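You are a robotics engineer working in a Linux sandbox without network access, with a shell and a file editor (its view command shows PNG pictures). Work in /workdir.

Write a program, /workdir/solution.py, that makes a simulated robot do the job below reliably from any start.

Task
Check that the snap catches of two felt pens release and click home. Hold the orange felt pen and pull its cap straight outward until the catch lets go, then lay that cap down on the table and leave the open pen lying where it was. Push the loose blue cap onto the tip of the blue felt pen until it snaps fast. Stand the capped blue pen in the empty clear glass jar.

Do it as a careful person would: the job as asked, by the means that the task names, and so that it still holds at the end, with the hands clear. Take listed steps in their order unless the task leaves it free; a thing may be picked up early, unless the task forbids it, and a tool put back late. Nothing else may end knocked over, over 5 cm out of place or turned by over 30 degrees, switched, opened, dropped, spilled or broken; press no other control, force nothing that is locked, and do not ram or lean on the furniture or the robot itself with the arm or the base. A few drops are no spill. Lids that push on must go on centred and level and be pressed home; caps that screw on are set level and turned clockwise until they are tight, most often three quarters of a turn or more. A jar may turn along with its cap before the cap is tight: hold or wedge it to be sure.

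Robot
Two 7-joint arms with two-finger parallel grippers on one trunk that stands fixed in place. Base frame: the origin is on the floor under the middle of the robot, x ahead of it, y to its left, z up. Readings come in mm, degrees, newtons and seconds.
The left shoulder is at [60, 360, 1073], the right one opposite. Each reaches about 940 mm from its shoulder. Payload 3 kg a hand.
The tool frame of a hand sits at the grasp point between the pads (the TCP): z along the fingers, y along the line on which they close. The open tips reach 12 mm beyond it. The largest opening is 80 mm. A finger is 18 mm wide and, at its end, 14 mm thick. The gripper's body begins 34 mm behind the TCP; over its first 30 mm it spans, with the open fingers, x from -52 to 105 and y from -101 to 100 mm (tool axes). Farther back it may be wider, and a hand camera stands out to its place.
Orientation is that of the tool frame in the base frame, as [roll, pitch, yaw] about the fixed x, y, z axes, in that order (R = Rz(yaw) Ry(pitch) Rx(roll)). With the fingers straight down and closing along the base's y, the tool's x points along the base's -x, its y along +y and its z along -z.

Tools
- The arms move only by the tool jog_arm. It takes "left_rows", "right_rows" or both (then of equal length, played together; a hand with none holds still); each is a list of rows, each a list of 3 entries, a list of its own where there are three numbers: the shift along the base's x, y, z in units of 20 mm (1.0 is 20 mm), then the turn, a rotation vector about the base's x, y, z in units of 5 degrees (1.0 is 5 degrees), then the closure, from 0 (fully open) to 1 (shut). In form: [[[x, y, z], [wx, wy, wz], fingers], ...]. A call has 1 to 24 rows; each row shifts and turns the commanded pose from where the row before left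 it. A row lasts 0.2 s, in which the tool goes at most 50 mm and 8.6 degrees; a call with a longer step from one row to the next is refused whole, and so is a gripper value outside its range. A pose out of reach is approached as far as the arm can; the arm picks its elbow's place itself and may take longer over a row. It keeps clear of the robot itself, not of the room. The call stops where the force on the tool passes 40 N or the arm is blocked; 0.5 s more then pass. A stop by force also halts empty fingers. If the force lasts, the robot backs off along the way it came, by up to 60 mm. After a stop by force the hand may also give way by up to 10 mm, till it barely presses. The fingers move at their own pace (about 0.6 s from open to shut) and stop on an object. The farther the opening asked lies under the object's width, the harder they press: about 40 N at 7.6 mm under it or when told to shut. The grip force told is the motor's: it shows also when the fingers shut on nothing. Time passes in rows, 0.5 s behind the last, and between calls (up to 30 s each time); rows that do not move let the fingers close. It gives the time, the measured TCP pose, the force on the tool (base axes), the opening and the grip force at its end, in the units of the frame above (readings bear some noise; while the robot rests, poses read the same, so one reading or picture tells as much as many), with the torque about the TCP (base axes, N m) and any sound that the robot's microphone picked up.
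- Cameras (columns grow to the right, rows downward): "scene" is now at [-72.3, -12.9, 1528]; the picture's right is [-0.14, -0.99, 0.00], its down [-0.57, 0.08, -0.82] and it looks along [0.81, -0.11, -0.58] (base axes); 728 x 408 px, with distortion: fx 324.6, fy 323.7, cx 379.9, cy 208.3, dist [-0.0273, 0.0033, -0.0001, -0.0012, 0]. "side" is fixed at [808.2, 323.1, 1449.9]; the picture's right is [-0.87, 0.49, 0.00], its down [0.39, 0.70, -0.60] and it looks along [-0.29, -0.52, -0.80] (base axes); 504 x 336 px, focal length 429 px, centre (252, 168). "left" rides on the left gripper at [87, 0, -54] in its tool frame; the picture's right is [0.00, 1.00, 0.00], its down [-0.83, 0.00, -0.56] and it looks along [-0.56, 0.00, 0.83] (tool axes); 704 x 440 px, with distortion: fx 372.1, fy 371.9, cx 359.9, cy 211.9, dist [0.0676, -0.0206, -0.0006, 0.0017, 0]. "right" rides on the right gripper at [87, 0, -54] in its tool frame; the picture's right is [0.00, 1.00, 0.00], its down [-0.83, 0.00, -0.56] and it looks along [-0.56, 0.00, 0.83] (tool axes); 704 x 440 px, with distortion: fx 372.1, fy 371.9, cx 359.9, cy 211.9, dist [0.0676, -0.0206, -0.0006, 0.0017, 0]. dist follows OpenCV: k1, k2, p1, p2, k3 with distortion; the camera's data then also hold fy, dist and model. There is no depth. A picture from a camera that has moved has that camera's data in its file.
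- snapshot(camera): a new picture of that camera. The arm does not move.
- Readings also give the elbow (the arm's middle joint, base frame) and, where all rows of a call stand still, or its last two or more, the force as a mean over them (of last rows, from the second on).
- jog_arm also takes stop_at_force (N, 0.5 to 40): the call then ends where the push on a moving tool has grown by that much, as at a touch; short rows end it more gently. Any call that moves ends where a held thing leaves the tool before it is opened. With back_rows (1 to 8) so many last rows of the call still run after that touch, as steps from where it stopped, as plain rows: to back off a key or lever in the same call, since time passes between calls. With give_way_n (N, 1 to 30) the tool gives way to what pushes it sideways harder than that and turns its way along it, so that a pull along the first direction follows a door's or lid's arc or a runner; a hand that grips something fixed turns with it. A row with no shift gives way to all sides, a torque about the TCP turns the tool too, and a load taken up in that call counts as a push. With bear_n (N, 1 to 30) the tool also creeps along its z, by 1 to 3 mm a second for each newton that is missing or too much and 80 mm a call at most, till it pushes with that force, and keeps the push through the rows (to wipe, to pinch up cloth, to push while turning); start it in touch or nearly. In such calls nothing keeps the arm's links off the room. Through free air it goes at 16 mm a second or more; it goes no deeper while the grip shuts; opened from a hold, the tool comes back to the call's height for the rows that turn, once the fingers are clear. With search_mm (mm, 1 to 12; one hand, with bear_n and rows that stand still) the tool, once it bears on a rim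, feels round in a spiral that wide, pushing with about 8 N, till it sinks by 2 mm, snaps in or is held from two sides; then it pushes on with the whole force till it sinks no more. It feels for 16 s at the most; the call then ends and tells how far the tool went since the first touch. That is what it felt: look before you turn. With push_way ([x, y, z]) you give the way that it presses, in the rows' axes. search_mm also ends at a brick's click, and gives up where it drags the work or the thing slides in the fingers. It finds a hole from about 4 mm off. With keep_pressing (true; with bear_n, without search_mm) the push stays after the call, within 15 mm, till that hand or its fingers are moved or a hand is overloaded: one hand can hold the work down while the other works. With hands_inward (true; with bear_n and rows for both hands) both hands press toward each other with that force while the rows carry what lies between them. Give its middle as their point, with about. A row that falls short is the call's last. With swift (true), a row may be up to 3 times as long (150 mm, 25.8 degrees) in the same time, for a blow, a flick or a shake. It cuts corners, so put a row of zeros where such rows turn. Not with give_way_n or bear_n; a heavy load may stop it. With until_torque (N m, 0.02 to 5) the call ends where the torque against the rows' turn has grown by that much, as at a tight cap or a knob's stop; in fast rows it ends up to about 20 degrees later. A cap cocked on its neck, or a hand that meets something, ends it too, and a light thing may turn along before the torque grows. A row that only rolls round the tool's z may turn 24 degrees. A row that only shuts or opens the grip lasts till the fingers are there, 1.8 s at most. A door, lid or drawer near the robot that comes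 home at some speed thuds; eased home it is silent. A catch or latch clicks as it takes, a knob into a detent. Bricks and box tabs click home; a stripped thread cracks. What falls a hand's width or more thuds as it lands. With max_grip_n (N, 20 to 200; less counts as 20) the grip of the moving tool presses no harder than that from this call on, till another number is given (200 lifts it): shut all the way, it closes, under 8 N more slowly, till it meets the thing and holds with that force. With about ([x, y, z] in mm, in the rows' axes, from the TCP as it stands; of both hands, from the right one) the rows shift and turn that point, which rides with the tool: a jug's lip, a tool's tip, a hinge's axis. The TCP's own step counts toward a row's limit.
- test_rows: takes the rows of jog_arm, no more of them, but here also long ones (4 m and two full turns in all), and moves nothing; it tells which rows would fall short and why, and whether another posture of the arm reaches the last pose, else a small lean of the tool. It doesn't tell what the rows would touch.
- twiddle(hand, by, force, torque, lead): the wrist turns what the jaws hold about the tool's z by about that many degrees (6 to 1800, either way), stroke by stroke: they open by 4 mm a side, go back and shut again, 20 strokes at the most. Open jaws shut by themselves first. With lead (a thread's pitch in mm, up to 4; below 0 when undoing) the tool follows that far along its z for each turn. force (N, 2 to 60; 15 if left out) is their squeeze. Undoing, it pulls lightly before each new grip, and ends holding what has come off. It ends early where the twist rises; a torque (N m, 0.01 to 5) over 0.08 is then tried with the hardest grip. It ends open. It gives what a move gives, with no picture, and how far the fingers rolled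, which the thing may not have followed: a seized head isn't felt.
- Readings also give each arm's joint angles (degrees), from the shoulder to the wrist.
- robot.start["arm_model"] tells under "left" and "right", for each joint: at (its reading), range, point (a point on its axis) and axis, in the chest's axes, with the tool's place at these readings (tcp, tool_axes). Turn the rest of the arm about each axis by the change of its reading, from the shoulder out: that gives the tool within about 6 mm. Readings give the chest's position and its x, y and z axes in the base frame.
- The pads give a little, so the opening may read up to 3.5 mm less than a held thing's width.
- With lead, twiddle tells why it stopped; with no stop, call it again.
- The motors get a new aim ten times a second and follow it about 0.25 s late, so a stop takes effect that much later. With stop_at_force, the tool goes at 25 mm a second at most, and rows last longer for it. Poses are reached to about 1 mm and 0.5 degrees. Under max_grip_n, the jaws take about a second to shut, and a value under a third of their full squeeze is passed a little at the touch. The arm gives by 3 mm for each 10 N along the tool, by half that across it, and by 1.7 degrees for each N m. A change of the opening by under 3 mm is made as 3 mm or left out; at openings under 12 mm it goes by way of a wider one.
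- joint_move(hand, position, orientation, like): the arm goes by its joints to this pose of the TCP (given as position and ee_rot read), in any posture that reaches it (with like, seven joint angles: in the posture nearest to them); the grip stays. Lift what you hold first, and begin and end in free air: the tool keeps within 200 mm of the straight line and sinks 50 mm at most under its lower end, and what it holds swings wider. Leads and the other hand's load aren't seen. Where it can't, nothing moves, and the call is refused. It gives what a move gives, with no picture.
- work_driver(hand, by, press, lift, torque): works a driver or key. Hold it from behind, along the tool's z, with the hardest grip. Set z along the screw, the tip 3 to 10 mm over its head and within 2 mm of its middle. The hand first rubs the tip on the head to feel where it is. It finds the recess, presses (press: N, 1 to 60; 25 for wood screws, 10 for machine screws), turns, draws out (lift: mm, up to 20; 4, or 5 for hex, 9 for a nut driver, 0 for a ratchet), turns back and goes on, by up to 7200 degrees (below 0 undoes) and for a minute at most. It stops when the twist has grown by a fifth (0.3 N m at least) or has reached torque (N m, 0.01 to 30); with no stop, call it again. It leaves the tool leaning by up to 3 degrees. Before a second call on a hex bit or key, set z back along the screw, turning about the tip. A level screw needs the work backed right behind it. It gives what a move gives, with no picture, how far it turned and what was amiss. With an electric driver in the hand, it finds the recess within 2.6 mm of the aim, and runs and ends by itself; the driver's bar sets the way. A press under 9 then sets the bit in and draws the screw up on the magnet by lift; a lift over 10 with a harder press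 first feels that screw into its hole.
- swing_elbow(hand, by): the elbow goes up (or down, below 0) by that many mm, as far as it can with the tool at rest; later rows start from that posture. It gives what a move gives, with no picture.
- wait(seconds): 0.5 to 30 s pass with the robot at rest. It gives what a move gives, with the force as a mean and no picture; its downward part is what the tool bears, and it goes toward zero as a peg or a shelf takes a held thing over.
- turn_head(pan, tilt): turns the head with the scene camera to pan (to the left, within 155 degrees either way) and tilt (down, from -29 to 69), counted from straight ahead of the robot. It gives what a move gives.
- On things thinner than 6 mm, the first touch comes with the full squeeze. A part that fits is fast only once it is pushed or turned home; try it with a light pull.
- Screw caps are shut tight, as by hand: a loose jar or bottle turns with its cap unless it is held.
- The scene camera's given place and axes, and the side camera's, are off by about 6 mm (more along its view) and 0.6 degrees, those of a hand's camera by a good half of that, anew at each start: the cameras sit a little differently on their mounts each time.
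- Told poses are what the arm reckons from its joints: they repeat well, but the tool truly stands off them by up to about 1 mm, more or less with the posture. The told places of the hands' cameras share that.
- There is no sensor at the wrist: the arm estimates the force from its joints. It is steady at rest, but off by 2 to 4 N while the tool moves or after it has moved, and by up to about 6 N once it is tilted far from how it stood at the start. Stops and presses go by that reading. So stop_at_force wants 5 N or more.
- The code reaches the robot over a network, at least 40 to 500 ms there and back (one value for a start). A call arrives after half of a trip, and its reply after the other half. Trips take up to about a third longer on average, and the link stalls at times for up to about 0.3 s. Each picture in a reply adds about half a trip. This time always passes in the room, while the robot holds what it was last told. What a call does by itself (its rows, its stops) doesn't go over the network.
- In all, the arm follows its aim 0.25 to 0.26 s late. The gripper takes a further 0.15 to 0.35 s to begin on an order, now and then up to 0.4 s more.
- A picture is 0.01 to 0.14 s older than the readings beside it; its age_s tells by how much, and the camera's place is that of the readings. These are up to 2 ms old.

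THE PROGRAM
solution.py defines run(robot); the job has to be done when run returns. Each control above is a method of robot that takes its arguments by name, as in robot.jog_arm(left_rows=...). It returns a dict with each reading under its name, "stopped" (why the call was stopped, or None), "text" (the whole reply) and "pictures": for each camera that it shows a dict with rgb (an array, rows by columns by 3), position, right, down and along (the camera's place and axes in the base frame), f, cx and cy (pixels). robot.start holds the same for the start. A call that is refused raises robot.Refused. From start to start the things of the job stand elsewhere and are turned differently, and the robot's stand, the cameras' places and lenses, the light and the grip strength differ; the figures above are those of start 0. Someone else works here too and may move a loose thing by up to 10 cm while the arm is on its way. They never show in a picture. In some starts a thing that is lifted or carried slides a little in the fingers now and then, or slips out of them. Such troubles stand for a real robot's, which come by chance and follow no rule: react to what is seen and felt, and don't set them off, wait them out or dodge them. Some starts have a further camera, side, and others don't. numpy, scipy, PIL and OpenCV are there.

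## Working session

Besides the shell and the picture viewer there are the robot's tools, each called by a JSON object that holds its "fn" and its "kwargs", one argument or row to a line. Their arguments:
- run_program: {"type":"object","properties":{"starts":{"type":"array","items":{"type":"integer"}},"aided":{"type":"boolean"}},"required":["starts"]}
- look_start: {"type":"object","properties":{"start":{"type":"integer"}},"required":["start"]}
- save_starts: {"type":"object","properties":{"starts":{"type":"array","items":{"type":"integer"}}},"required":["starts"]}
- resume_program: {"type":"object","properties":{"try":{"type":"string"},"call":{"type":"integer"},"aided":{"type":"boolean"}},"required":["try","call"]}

Start 0 reads:
clock: 0.0
left_position: [526.6, 129.8, 967.6]
left_ee_rot: [-180.0, 0.0, -180.0]
left_contact_force: [0.0, 0.0, 0.0]
left_ft_torque: [0.0, 0.0, 0.0]
left_opening: 79.9
left_gripper_force: 0.0
left_joint angles: [21.0, 3.2, 5.3, 131.2, -0.4, 45.6, 26.5]
left_elbow: [150.0, 317.1, 1384.0]
right_position: [510.4, -223.7, 999.5]
right_ee_rot: [180.0, 0.0, 180.0]
right_contact_force: [0.0, 0.0, 0.0]
right_ft_torque: [0.0, 0.0, 0.0]
right_opening: 79.9
right_gripper_force: 0.1
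right_joint angles: [11.1, -7.8, 5.7, 138.9, 1.0, 48.8, 16.1]
right_elbow: [95.9, -345.1, 1396.9]
chest position: [-0.2, -0.1, 1072.9]
chest axes: [[1.0, -0.0002, 0.0], [0.0002, 1.0, 0.0], [0.0, 0.0, 1.0]]
head pan, tilt: [-8.1, 35.3]
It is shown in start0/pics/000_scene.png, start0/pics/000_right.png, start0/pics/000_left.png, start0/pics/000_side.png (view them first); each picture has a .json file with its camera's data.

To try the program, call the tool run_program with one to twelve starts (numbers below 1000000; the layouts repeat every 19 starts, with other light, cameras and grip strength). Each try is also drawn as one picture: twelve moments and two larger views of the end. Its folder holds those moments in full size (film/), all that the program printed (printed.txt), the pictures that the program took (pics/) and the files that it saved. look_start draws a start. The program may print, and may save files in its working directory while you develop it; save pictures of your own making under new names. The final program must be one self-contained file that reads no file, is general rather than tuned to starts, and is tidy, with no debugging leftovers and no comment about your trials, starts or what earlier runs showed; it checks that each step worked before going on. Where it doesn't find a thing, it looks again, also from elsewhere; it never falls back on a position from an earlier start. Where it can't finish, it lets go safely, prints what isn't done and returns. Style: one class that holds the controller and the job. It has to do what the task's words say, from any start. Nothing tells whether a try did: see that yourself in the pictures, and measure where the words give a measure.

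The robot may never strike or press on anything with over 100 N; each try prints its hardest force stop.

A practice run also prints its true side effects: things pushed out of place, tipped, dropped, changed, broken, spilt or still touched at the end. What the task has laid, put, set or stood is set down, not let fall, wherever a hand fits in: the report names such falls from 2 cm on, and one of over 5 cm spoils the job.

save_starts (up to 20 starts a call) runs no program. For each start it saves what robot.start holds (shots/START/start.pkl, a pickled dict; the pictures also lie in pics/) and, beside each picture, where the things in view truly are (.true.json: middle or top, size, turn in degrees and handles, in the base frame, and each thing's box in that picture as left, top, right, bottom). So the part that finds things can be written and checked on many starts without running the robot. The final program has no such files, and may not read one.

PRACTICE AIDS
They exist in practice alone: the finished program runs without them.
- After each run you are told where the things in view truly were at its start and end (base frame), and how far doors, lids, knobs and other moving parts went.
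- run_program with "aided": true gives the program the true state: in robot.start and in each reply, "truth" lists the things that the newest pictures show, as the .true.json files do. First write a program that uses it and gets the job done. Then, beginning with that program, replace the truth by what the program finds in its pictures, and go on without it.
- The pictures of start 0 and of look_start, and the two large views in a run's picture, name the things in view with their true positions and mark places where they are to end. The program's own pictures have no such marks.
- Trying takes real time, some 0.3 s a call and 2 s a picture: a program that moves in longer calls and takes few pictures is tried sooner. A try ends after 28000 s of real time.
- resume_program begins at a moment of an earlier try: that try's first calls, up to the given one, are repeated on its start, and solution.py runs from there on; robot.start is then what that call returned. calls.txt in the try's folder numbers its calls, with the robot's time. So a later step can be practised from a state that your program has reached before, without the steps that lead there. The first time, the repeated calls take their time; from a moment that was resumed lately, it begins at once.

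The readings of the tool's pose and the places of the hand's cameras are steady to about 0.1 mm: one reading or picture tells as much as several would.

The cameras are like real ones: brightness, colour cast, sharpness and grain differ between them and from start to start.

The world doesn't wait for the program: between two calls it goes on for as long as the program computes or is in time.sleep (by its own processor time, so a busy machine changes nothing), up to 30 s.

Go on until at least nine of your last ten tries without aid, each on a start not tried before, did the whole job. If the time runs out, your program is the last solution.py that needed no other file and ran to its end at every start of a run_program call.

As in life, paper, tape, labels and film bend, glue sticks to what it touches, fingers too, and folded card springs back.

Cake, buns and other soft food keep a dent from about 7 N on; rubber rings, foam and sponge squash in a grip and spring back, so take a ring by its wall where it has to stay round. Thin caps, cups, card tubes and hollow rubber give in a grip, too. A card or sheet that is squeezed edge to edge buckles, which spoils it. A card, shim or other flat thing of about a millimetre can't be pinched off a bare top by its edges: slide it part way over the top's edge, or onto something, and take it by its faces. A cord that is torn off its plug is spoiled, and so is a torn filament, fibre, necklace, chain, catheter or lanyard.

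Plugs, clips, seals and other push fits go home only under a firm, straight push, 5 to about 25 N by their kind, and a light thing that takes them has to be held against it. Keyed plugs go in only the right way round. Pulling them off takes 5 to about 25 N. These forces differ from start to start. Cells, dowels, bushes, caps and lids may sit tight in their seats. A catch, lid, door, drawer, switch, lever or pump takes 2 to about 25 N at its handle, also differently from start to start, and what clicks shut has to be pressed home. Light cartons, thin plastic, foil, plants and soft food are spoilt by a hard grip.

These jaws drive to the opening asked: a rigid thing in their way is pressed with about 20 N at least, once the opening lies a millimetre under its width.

```bash
cd /workdir; ls -laR . | head -50; for f in start0/pics/*.json; do echo $f; cat $f; echo; done; nproc; free -g; python3 -c "import cv2,scipy,numpy,sys; print(cv2.__version__,scipy.__version__,numpy.__version__,sys.version)"
```

```text
.:
total 16
drwxr-xr-x  4 agent agent 4096 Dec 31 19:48 .
drwxr-xr-x 22 root  root  4096 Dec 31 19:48 ..
drwxr-xr-x  2 agent agent 4096 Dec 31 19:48 pics
drwxr-xr-x  3 agent agent 4096 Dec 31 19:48 start0

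./pics:
total 8
drwxr-xr-x 2 agent agent 4096 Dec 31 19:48 .
drwxr-xr-x 4 agent agent 4096 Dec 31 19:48 ..

./start0:
total 12
drwxr-xr-x 3 agent agent 4096 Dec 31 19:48 .
drwxr-xr-x 4 agent agent 4096 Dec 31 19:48 ..
drwxr-xr-x 2 agent agent 4096 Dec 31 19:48 pics

./start0/pics:
total 1576
drwxr-xr-x 2 agent agent   4096 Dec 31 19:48 .
drwxr-xr-x 3 agent agent   4096 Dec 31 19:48 ..
-rw-r--r-- 1 agent agent    272 Jan  1  1970 000_left.json
-rw-r--r-- 1 agent agent 394315 Jan  1  1970 000_left.png
-rw-r--r-- 1 agent agent    273 Jan  1  1970 000_right.json
-rw-r--r-- 1 agent agent 414848 Jan  1  1970 000_right.png
-rw-r--r-- 1 agent agent    276 Jan  1  1970 000_scene.json
-rw-r--r-- 1 agent agent 479769 Jan  1  1970 000_scene.png
-rw-r--r-- 1 agent agent    194 Jan  1  1970 000_side.json
-rw-r--r-- 1 agent agent 289983 Jan  1  1970 000_side.png
start0/pics/000_left.json
{"position": [439.8, 130.4, 1020.6], "right": [0.0014, 1.0, 0.0013], "down": [0.8276, -0.0019, 0.5615], "along": [0.5615, 0.0003, -0.8276], "f": 372.1, "cx": 359.9, "cy": 211.9, "fy": 371.9, "dist": [0.0676, -0.0206, -0.0006, 0.0017, 0], "model": "radial", "age_s": 0.016}
start0/pics/000_right.json
{"position": [423.4, -223.2, 1053.2], "right": [0.0011, 1.0, 0.0015], "down": [0.8276, -0.0018, 0.5614], "along": [0.5614, 0.0007, -0.8276], "f": 372.1, "cx": 359.9, "cy": 211.9, "fy": 371.9, "dist": [0.0676, -0.0206, -0.0006, 0.0017, 0], "model": "radial", "age_s": 0.028}
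start0/pics/000_scene.json
{"position": [-72.3, -12.9, 1528.0], "right": [-0.1404, -0.9901, 0.0], "down": [-0.5722, 0.0811, -0.8161], "along": [0.808, -0.1146, -0.5779], "f": 324.6, "cx": 379.9, "cy": 208.3, "fy": 323.7, "dist": [-0.0273, 0.0033, -0.0001, -0.0012, 0], "model": "radial", "age_s": 0.045}
start0/pics/000_side.json
{"position": [808.2, 323.1, 1449.9], "right": [-0.874, 0.486, 0.0], "down": [0.3903, 0.7019, -0.5958], "along": [-0.2896, -0.5208, -0.8031], "f": 428.6, "cx": 252.0, "cy": 168.0, "age_s": 0.018}
2
               total        used        free      shared  buff/cache   available
Mem:               3           0           3           0           0           3
Swap:              0           0           0
4.12.0 1.16.1 2.3.5 3.13.15 (main, Aug  5 2026, 12:25:43) [GCC 15.3.0]
```

View /workdir/start0/pics/000_scene.png

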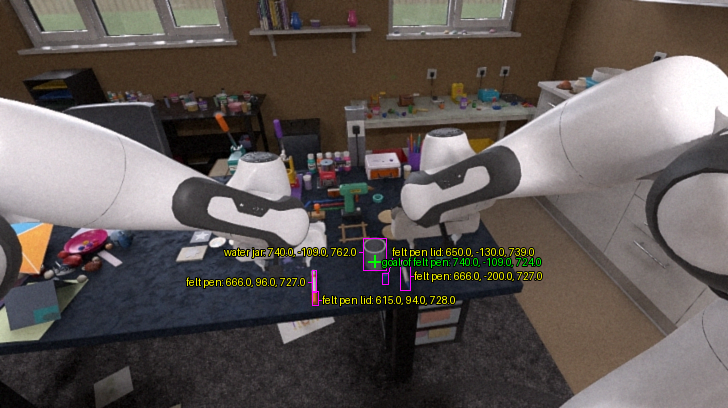

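View /workdir/start0/pics/000_right.png

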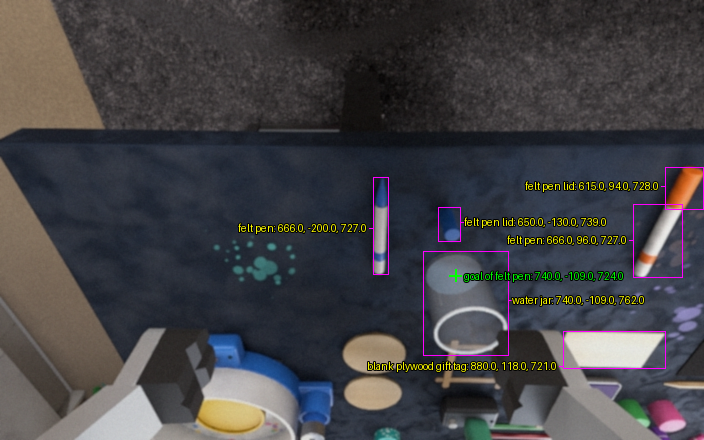

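View /workdir/start0/pics/000_left.png

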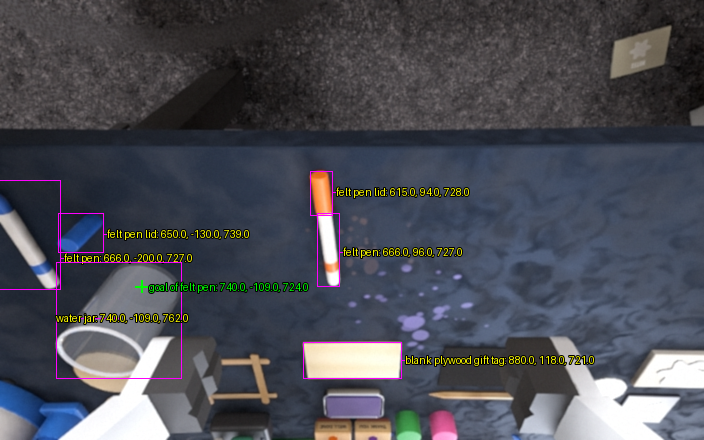

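View /workdir/start0/pics/000_side.png

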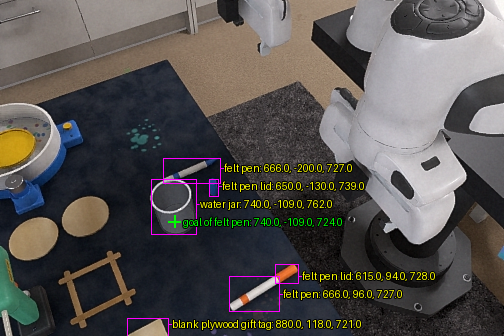

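{"fn": "save_starts", "kwargs": {
  "starts": [0,1,2,3,4,5,6,7,8,9,10,11,12,13,14,15,16,17,18,19]
}}

```text
shots/0: start.pkl, pics/000_scene.true.json, pics/000_right.true.json, pics/000_left.true.json, pics/000_side.true.json
shots/1: start.pkl, pics/000_scene.true.json, pics/000_right.true.json, pics/000_left.true.json, pics/000_side.true.json
shots/2: start.pkl, pics/000_scene.true.json, pics/000_right.true.json, pics/000_left.true.json, pics/000_side.true.json
shots/3: start.pkl, pics/000_scene.true.json, pics/000_right.true.json, pics/000_left.true.json, pics/000_side.true.json
shots/4: start.pkl, pics/000_scene.true.json, pics/000_right.true.json, pics/000_left.true.json, pics/000_side.true.json
shots/5: start.pkl, pics/000_scene.true.json, pics/000_right.true.json, pics/000_left.true.json, pics/000_side.true.json
shots/6: start.pkl, pics/000_scene.true.json, pics/000_right.true.json, pics/000_left.true.json, pics/000_side.true.json
shots/7: start.pkl, pics/000_scene.true.json, pics/000_right.true.json, pics/000_left.true.json, pics/000_side.true.json
shots/8: start.pkl, pics/000_scene.true.json, pics/000_right.true.json, pics/000_left.true.json, pics/000_side.true.json
shots/9: start.pkl, pics/000_scene.true.json, pics/000_right.true.json, pics/000_left.true.json, pics/000_side.true.json
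shots/10: start.pkl, pics/000_scene.true.json, pics/000_right.true.json, pics/000_left.true.json, pics/000_side.true.json
shots/11: start.pkl, pics/000_scene.true.json, pics/000_right.true.json, pics/000_left.true.json, pics/000_side.true.json
shots/12: start.pkl, pics/000_scene.true.json, pics/000_right.true.json, pics/000_left.true.json, pics/000_side.true.json
shots/13: start.pkl, pics/000_scene.true.json, pics/000_right.true.json, pics/000_left.true.json, pics/000_side.true.json
shots/14: start.pkl, pics/000_scene.true.json, pics/000_right.true.json, pics/000_left.true.json, pics/000_side.true.json
shots/15: start.pkl, pics/000_scene.true.json, pics/000_right.true.json, pics/000_left.true.json, pics/000_side.true.json
shots/16: start.pkl, pics/000_scene.true.json, pics/000_right.true.json, pics/000_left.true.json, pics/000_side.true.json
shots/17: start.pkl, pics/000_scene.true.json, pics/000_right.true.json, pics/000_left.true.json, pics/000_side.true.json
shots/18: start.pkl, pics/000_scene.true.json, pics/000_right.true.json, pics/000_left.true.json, pics/000_side.true.json
shots/19: start.pkl, pics/000_scene.true.json, pics/000_right.true.json, pics/000_left.true.json, pics/000_side.true.json
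```

```bash
cd /workdir; ls -la shots/0 shots/0/pics; cat shots/0/pics/000_scene.true.json; echo; cat shots/0/pics/000_right.true.json; python3 -c "
import pickle
d=pickle.load(open('shots/0/start.pkl','rb'))
for k,v in d.items():
    if k=='pictures':
        for c,p in v.items(): print(c,{a:(b.shape if hasattr(b,'shape') and a=='rgb' else b) for a,b in p.items()})
    else: print(repr(k),repr(v))
"
```

```text
shots/0:
total 3200
drwxr-xr-x  3 agent agent    4096 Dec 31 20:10 .
drwxr-xr-x 22 agent agent    4096 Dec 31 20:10 ..
drwxr-xr-x  2 agent agent    4096 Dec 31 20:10 pics
-rw-r--r--  1 agent agent 3263076 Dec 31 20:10 start.pkl

shots/0/pics:
total 1628
drwxr-xr-x 2 agent agent   4096 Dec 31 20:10 .
drwxr-xr-x 3 agent agent   4096 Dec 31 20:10 ..
-rw-r--r-- 1 agent agent    272 Jan  1  1970 000_left.json
-rw-r--r-- 1 agent agent 398056 Jan  1  1970 000_left.png
-rw-r--r-- 1 agent agent   1145 Jan  1  1970 000_left.true.json
-rw-r--r-- 1 agent agent    273 Jan  1  1970 000_right.json
-rw-r--r-- 1 agent agent 426919 Jan  1  1970 000_right.png
-rw-r--r-- 1 agent agent   1148 Jan  1  1970 000_right.true.json
-rw-r--r-- 1 agent agent    276 Jan  1  1970 000_scene.json
-rw-r--r-- 1 agent agent 500376 Jan  1  1970 000_scene.png
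-rw-r--r-- 1 agent agent   1119 Jan  1  1970 000_scene.true.json
-rw-r--r-- 1 agent agent    194 Jan  1  1970 000_side.json
-rw-r--r-- 1 agent agent 289480 Jan  1  1970 000_side.png
-rw-r--r-- 1 agent agent   1148 Jan  1  1970 000_side.true.json
{"time_s": 0.0, "things": [{"name": "felt pen", "centre": [666.0, 96.0, 727.0], "size": [14.0, 14.0, 128.0], "yaw": -90.0, "tilt": 89, "foot_top_z": [719.0, 736.0], "box": [312, 270, 316, 292]}, {"name": "felt pen", "centre": [666.0, -200.0, 727.0], "size": [14.0, 14.0, 128.0], "yaw": -90.0, "tilt": 90, "foot_top_z": [720.0, 734.0], "box": [400, 260, 410, 290]}, {"name": "water jar", "top": [740.0, -109.0, 724.0], "size": [49.0, 49.0], "yaw": -16.0}, {"name": "felt pen lid", "centre": [615.0, 94.0, 728.0], "size": [16.0, 16.0, 39.0], "yaw": -90.0, "tilt": 89, "foot_top_z": [718.0, 738.0], "box": [312, 291, 318, 305]}, {"name": "felt pen lid", "centre": [650.0, -130.0, 739.0], "size": [16.0, 16.0, 39.0], "yaw": -90.0, "tilt": 0, "foot_top_z": [720.0, 759.0], "box": [382, 273, 388, 284]}, {"name": "water jar", "centre": [740.0, -109.0, 762.0], "size": [72.0, 72.0, 85.0], "yaw": -16.0, "tilt": 0, "foot_top_z": [720.0, 805.0], "box": [363, 238, 386, 270]}, {"name": "blank plywood gift tag", "centre": [880.0, 118.0, 721.0], "size": [125.0, 76.0, 2.0], "yaw": -90.0, "tilt": 0, "foot_top_z": [720.0, 722.0]}]}
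{"time_s": 0.0, "things": [{"name": "felt pen", "centre": [666.0, 96.0, 727.0], "size": [14.0, 14.0, 128.0], "yaw": -90.0, "tilt": 89, "foot_top_z": [719.0, 736.0], "box": [633, 204, 682, 277]}, {"name": "felt pen", "centre": [666.0, -200.0, 727.0], "size": [14.0, 14.0, 128.0], "yaw": -90.0, "tilt": 90, "foot_top_z": [720.0, 734.0], "box": [373, 177, 388, 274]}, {"name": "water jar", "top": [740.0, -109.0, 724.0], "size": [49.0, 49.0], "yaw": -16.0}, {"name": "felt pen lid", "centre": [615.0, 94.0, 728.0], "size": [16.0, 16.0, 39.0], "yaw": -90.0, "tilt": 89, "foot_top_z": [718.0, 738.0], "box": [665, 167, 703, 209]}, {"name": "felt pen lid", "centre": [650.0, -130.0, 739.0], "size": [16.0, 16.0, 39.0], "yaw": -90.0, "tilt": 0, "foot_top_z": [720.0, 759.0], "box": [438, 207, 460, 241]}, {"name": "water jar", "centre": [740.0, -109.0, 762.0], "size": [72.0, 72.0, 85.0], "yaw": -16.0, "tilt": 0, "foot_top_z": [720.0, 805.0], "box": [423, 251, 508, 355]}, {"name": "blank plywood gift tag", "centre": [880.0, 118.0, 721.0], "size": [125.0, 76.0, 2.0], "yaw": -90.0, "tilt": 0, "foot_top_z": [720.0, 722.0], "box": [563, 331, 665, 368]}]}'stopped' None
'text' 'clock: 0.0\nleft_position: [526.6, 129.8, 967.6]\nleft_ee_rot: [-180.0, 0.0, -180.0]\nleft_contact_force: [0.0, 0.0, 0.0]\nleft_ft_torque: [0.0, 0.0, 0.0]\nleft_opening: 79.9\nleft_gripper_force: 0.0\nleft_joint angles: [21.0, 3.2, 5.3, 131.2, -0.4, 45.6, 26.5]\nleft_elbow: [150.0, 317.1, 1384.0]\nright_position: [510.4, -223.7, 999.5]\nright_ee_rot: [180.0, 0.0, 180.0]\nright_contact_force: [0.0, 0.0, 0.0]\nright_ft_torque: [0.0, 0.0, 0.0]\nright_opening: 79.9\nright_gripper_force: 0.1\nright_joint angles: [11.1, -7.8, 5.7, 138.9, 1.0, 48.8, 16.1]\nright_elbow: [95.9, -345.1, 1396.9]\nchest position: [-0.2, -0.1, 1072.9]\nchest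 axes: [[1.0, -0.0002, 0.0], [0.0002, 1.0, 0.0], [0.0, 0.0, 1.0]]\nhead pan, tilt: [-8.1, 35.3]'
'clock' 0.0
'left_position' [526.6, 129.8, 967.6]
'left_ee_rot' [-180.0, 0.0, -180.0]
'left_contact_force' [0.0, 0.0, 0.0]
'left_ft_torque' [0.0, 0.0, 0.0]
'left_opening' 79.9
'left_gripper_force' 0.0
'left_joint angles' [21.0, 3.2, 5.3, 131.2, -0.4, 45.6, 26.5]
'left_elbow' [150.0, 317.1, 1384.0]
'right_position' [510.4, -223.7, 999.5]
'right_ee_rot' [180.0, 0.0, 180.0]
'right_contact_force' [0.0, 0.0, 0.0]
'right_ft_torque' [0.0, 0.0, 0.0]
'right_opening' 79.9
'right_gripper_force' 0.1
'right_joint angles' [11.1, -7.8, 5.7, 138.9, 1.0, 48.8, 16.1]
'right_elbow' [95.9, -345.1, 1396.9]
'chest position' [-0.2, -0.1, 1072.9]
'chest axes' [[1.0, -0.0002, 0.0], [0.0002, 1.0, 0.0], [0.0, 0.0, 1.0]]
'head pan, tilt' [-8.1, 35.3]
scene {'position': array([ -72.3,  -12.9, 1528. ]), 'right': array([-0.1404, -0.9901,  0.    ]), 'down': array([-0.5722,  0.0811, -0.8161]), 'along': array([ 0.808 , -0.1146, -0.5779]), 'f': 324.6, 'cx': 379.9, 'cy': 208.3, 'fy': 323.7, 'dist': array([-0.0273,  0.0033, -0.0001, -0.0012,  0.    ]), 'model': 'radial', 'age_s': 0.045, 'rgb': (408, 728, 3)}
right {'position': array([ 423.4, -223.2, 1053.2]), 'right': array([0.0011, 1.    , 0.0015]), 'down': array([ 0.8276, -0.0018,  0.5614]), 'along': array([ 5.614e-01,  7.000e-04, -8.276e-01]), 'f': 372.1, 'cx': 359.9, 'cy': 211.9, 'fy': 371.9, 'dist': array([ 0.0676, -0.0206, -0.0006,  0.0017,  0.    ]), 'model': 'radial', 'age_s': 0.028, 'rgb': (440, 704, 3)}
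left {'position': array([ 439.8,  130.4, 1020.6]), 'right': array([0.0014, 1.    , 0.0013]), 'down': array([ 0.8276, -0.0019,  0.5615]), 'along': array([ 5.615e-01,  3.000e-04, -8.276e-01]), 'f': 372.1, 'cx': 359.9, 'cy': 211.9, 'fy': 371.9, 'dist': array([ 0.0676, -0.0206, -0.0006,  0.0017,  0.    ]), 'model': 'radial', 'age_s': 0.016, 'rgb': (440, 704, 3)}
side {'position': array([ 808.2,  323.1, 1449.9]), 'right': array([-0.874,  0.486,  0.   ]), 'down': array([ 0.3903,  0.7019, -0.5958]), 'along': array([-0.2896, -0.5208, -0.8031]), 'f': 428.6, 'cx': 252.0, 'cy': 168.0, 'age_s': 0.018, 'rgb': (336, 504, 3)}
'arm_model' {'left': {'at': [20.98, 3.18, 5.26, 131.18, -0.43, 45.64, 26.52], 'range': [[-164.0, 164.0], [-99.0, 99.0], [-164.0, 164.0], [6.0, 174.0], [-164.0, 164.0], [-33.0, 179.0], [-209.0, 119.0]], 'point': [[60.0, 360.0, 0.0], [60.0, 360.0, 0.0], [76.4, 353.7, 315.5], [150.3, 317.3, 310.9], [447.8, 169.4, 101.5], [447.8, 169.4, 101.5], [526.6, 130.1, -5.5]], 'axis': [[0.0, 0.0, -1.0], [0.3581, 0.9337, 0.0], [-0.0519, 0.0199, -0.9985], [0.4421, 0.897, -0.0051], [-0.6398, 0.3193, 0.699], [0.4467, 0.8947, 0.0002], [-0.0003, -0.0001, 1.0]], 'slides': [False, False, False, False, False, False, False], 'tcp': [526.6, 130.1, -105.5], 'tool_axes': [[-1.0, 0.0003, -0.0003], [0.0003, 1.0, 0.0001], [0.0003, 0.0001, -1.0]]}, 'right': {'at': [11.13, -7.77, 5.67, 138.91, 1.01, 48.8, 16.08], 'range': [[-164.0, 164.0], [-99.0, 99.0], [-164.0, 164.0], [6.0, 174.0], [-164.0, 164.0], [-33.0, 179.0], [-209.0, 119.0]], 'point': [[60.0, -360.0, 0.0], [60.0, -360.0, 0.0], [18.1, -368.2, 313.1], [96.3, -344.6, 324.2], [425.8, -248.1, 133.5], [425.8, -248.1, 133.5], [510.4, -223.7, 26.5]], 'axis': [[0.0, 0.0, 1.0], [-0.193, 0.9812, 0.0], [-0.1327, -0.0261, 0.9908], [-0.2881, 0.9575,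 -0.0134], [0.7233, 0.2084, -0.6584], [-0.277, 0.9609, 0.0], [0.0005, 0.0001, -1.0]], 'slides': [False, False, False, False, False, False, False], 'tcp': [510.5, -223.7, -73.5], 'tool_axes': [[-1.0, 0.0, -0.0005], [0.0, 1.0, 0.0001], [0.0005, 0.0001, -1.0]]}}
```

```bash
cd /workdir; cat > tab.py <<'E'
import json,pickle,glob,sys
for s in map(int,sys.argv[1:]):
    d=pickle.load(open(f'shots/{s}/start.pkl','rb'))
    print('==',s,list(d['pictures']),d['left_position'],d['left_ee_rot'],d['right_position'],d['right_ee_rot'],d['chest position'],d['head pan, tilt'])
    seen=[]
    for f in glob.glob(f'shots/{s}/pics/*.true.json'):
        for t in json.load(open(f))['things']:
            t.pop('box',None)
            if t not in seen: seen.append(t)
    for t in seen: print('   ',t['name'],t.get('centre',t.get('top')),t['size'],t.get('yaw'),t.get('tilt'),t.get('foot_top_z'))
E
python3 tab.py $(seq 0 19)
```

```text
== 0 ['scene', 'right', 'left', 'side'] [526.6, 129.8, 967.6] [-180.0, 0.0, -180.0] [510.4, -223.7, 999.5] [180.0, 0.0, 180.0] [-0.2, -0.1, 1072.9] [-8.1, 35.3]
    felt pen [666.0, 96.0, 727.0] [14.0, 14.0, 128.0] -90.0 89 [719.0, 736.0]
    felt pen [666.0, -200.0, 727.0] [14.0, 14.0, 128.0] -90.0 90 [720.0, 734.0]
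    water jar [740.0, -109.0, 724.0] [49.0, 49.0] -16.0 None None
    felt pen lid [615.0, 94.0, 728.0] [16.0, 16.0, 39.0] -90.0 89 [718.0, 738.0]
    felt pen lid [650.0, -130.0, 739.0] [16.0, 16.0, 39.0] -90.0 0 [720.0, 759.0]
    water jar [740.0, -109.0, 762.0] [72.0, 72.0, 85.0] -16.0 0 [720.0, 805.0]
    blank plywood gift tag [880.0, 118.0, 721.0] [125.0, 76.0, 2.0] -90.0 0 [720.0, 722.0]
== 1 ['scene', 'right', 'left', 'side'] [584.7, 277.8, 946.6] [-180.0, 0.0, -180.0] [667.4, -188.4, 957.4] [-180.0, 0.0, -180.0] [-0.1, -0.1, 1072.8] [-2.5, 38.7]
    felt pen [716.0, 146.0, 727.0] [14.0, 14.0, 128.0] -90.0 89 [719.0, 736.0]
    felt pen [716.0, -150.0, 727.0] [14.0, 14.0, 128.0] -90.0 90 [720.0, 734.0]
    water jar [743.0, 218.0, 724.0] [49.0, 49.0] 79.0 None None
    felt pen lid [700.0, -80.0, 739.0] [16.0, 16.0, 39.0] -90.0 0 [720.0, 759.0]
    water jar [743.0, 218.0, 762.0] [72.0, 72.0, 85.0] 79.0 0 [720.0, 805.0]
    felt pen lid [665.0, 144.0, 728.0] [16.0, 16.0, 39.0] -90.0 89 [718.0, 738.0]
    wooden disc [946.0, -152.0, 722.0] [90.0, 90.0, 5.0] -90.0 0 [720.0, 725.0]Traceback (most recent call last):
  File "/workdir/tab.py", line 10, in <module>
    for t in seen: print('   ',t['name'],t.get('centre',t.get('top')),t['size'],t.get('yaw'),t.get('tilt'),t.get('foot_top_z'))
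                                                                      ~^^^^^^^^
KeyError: 'size'
```

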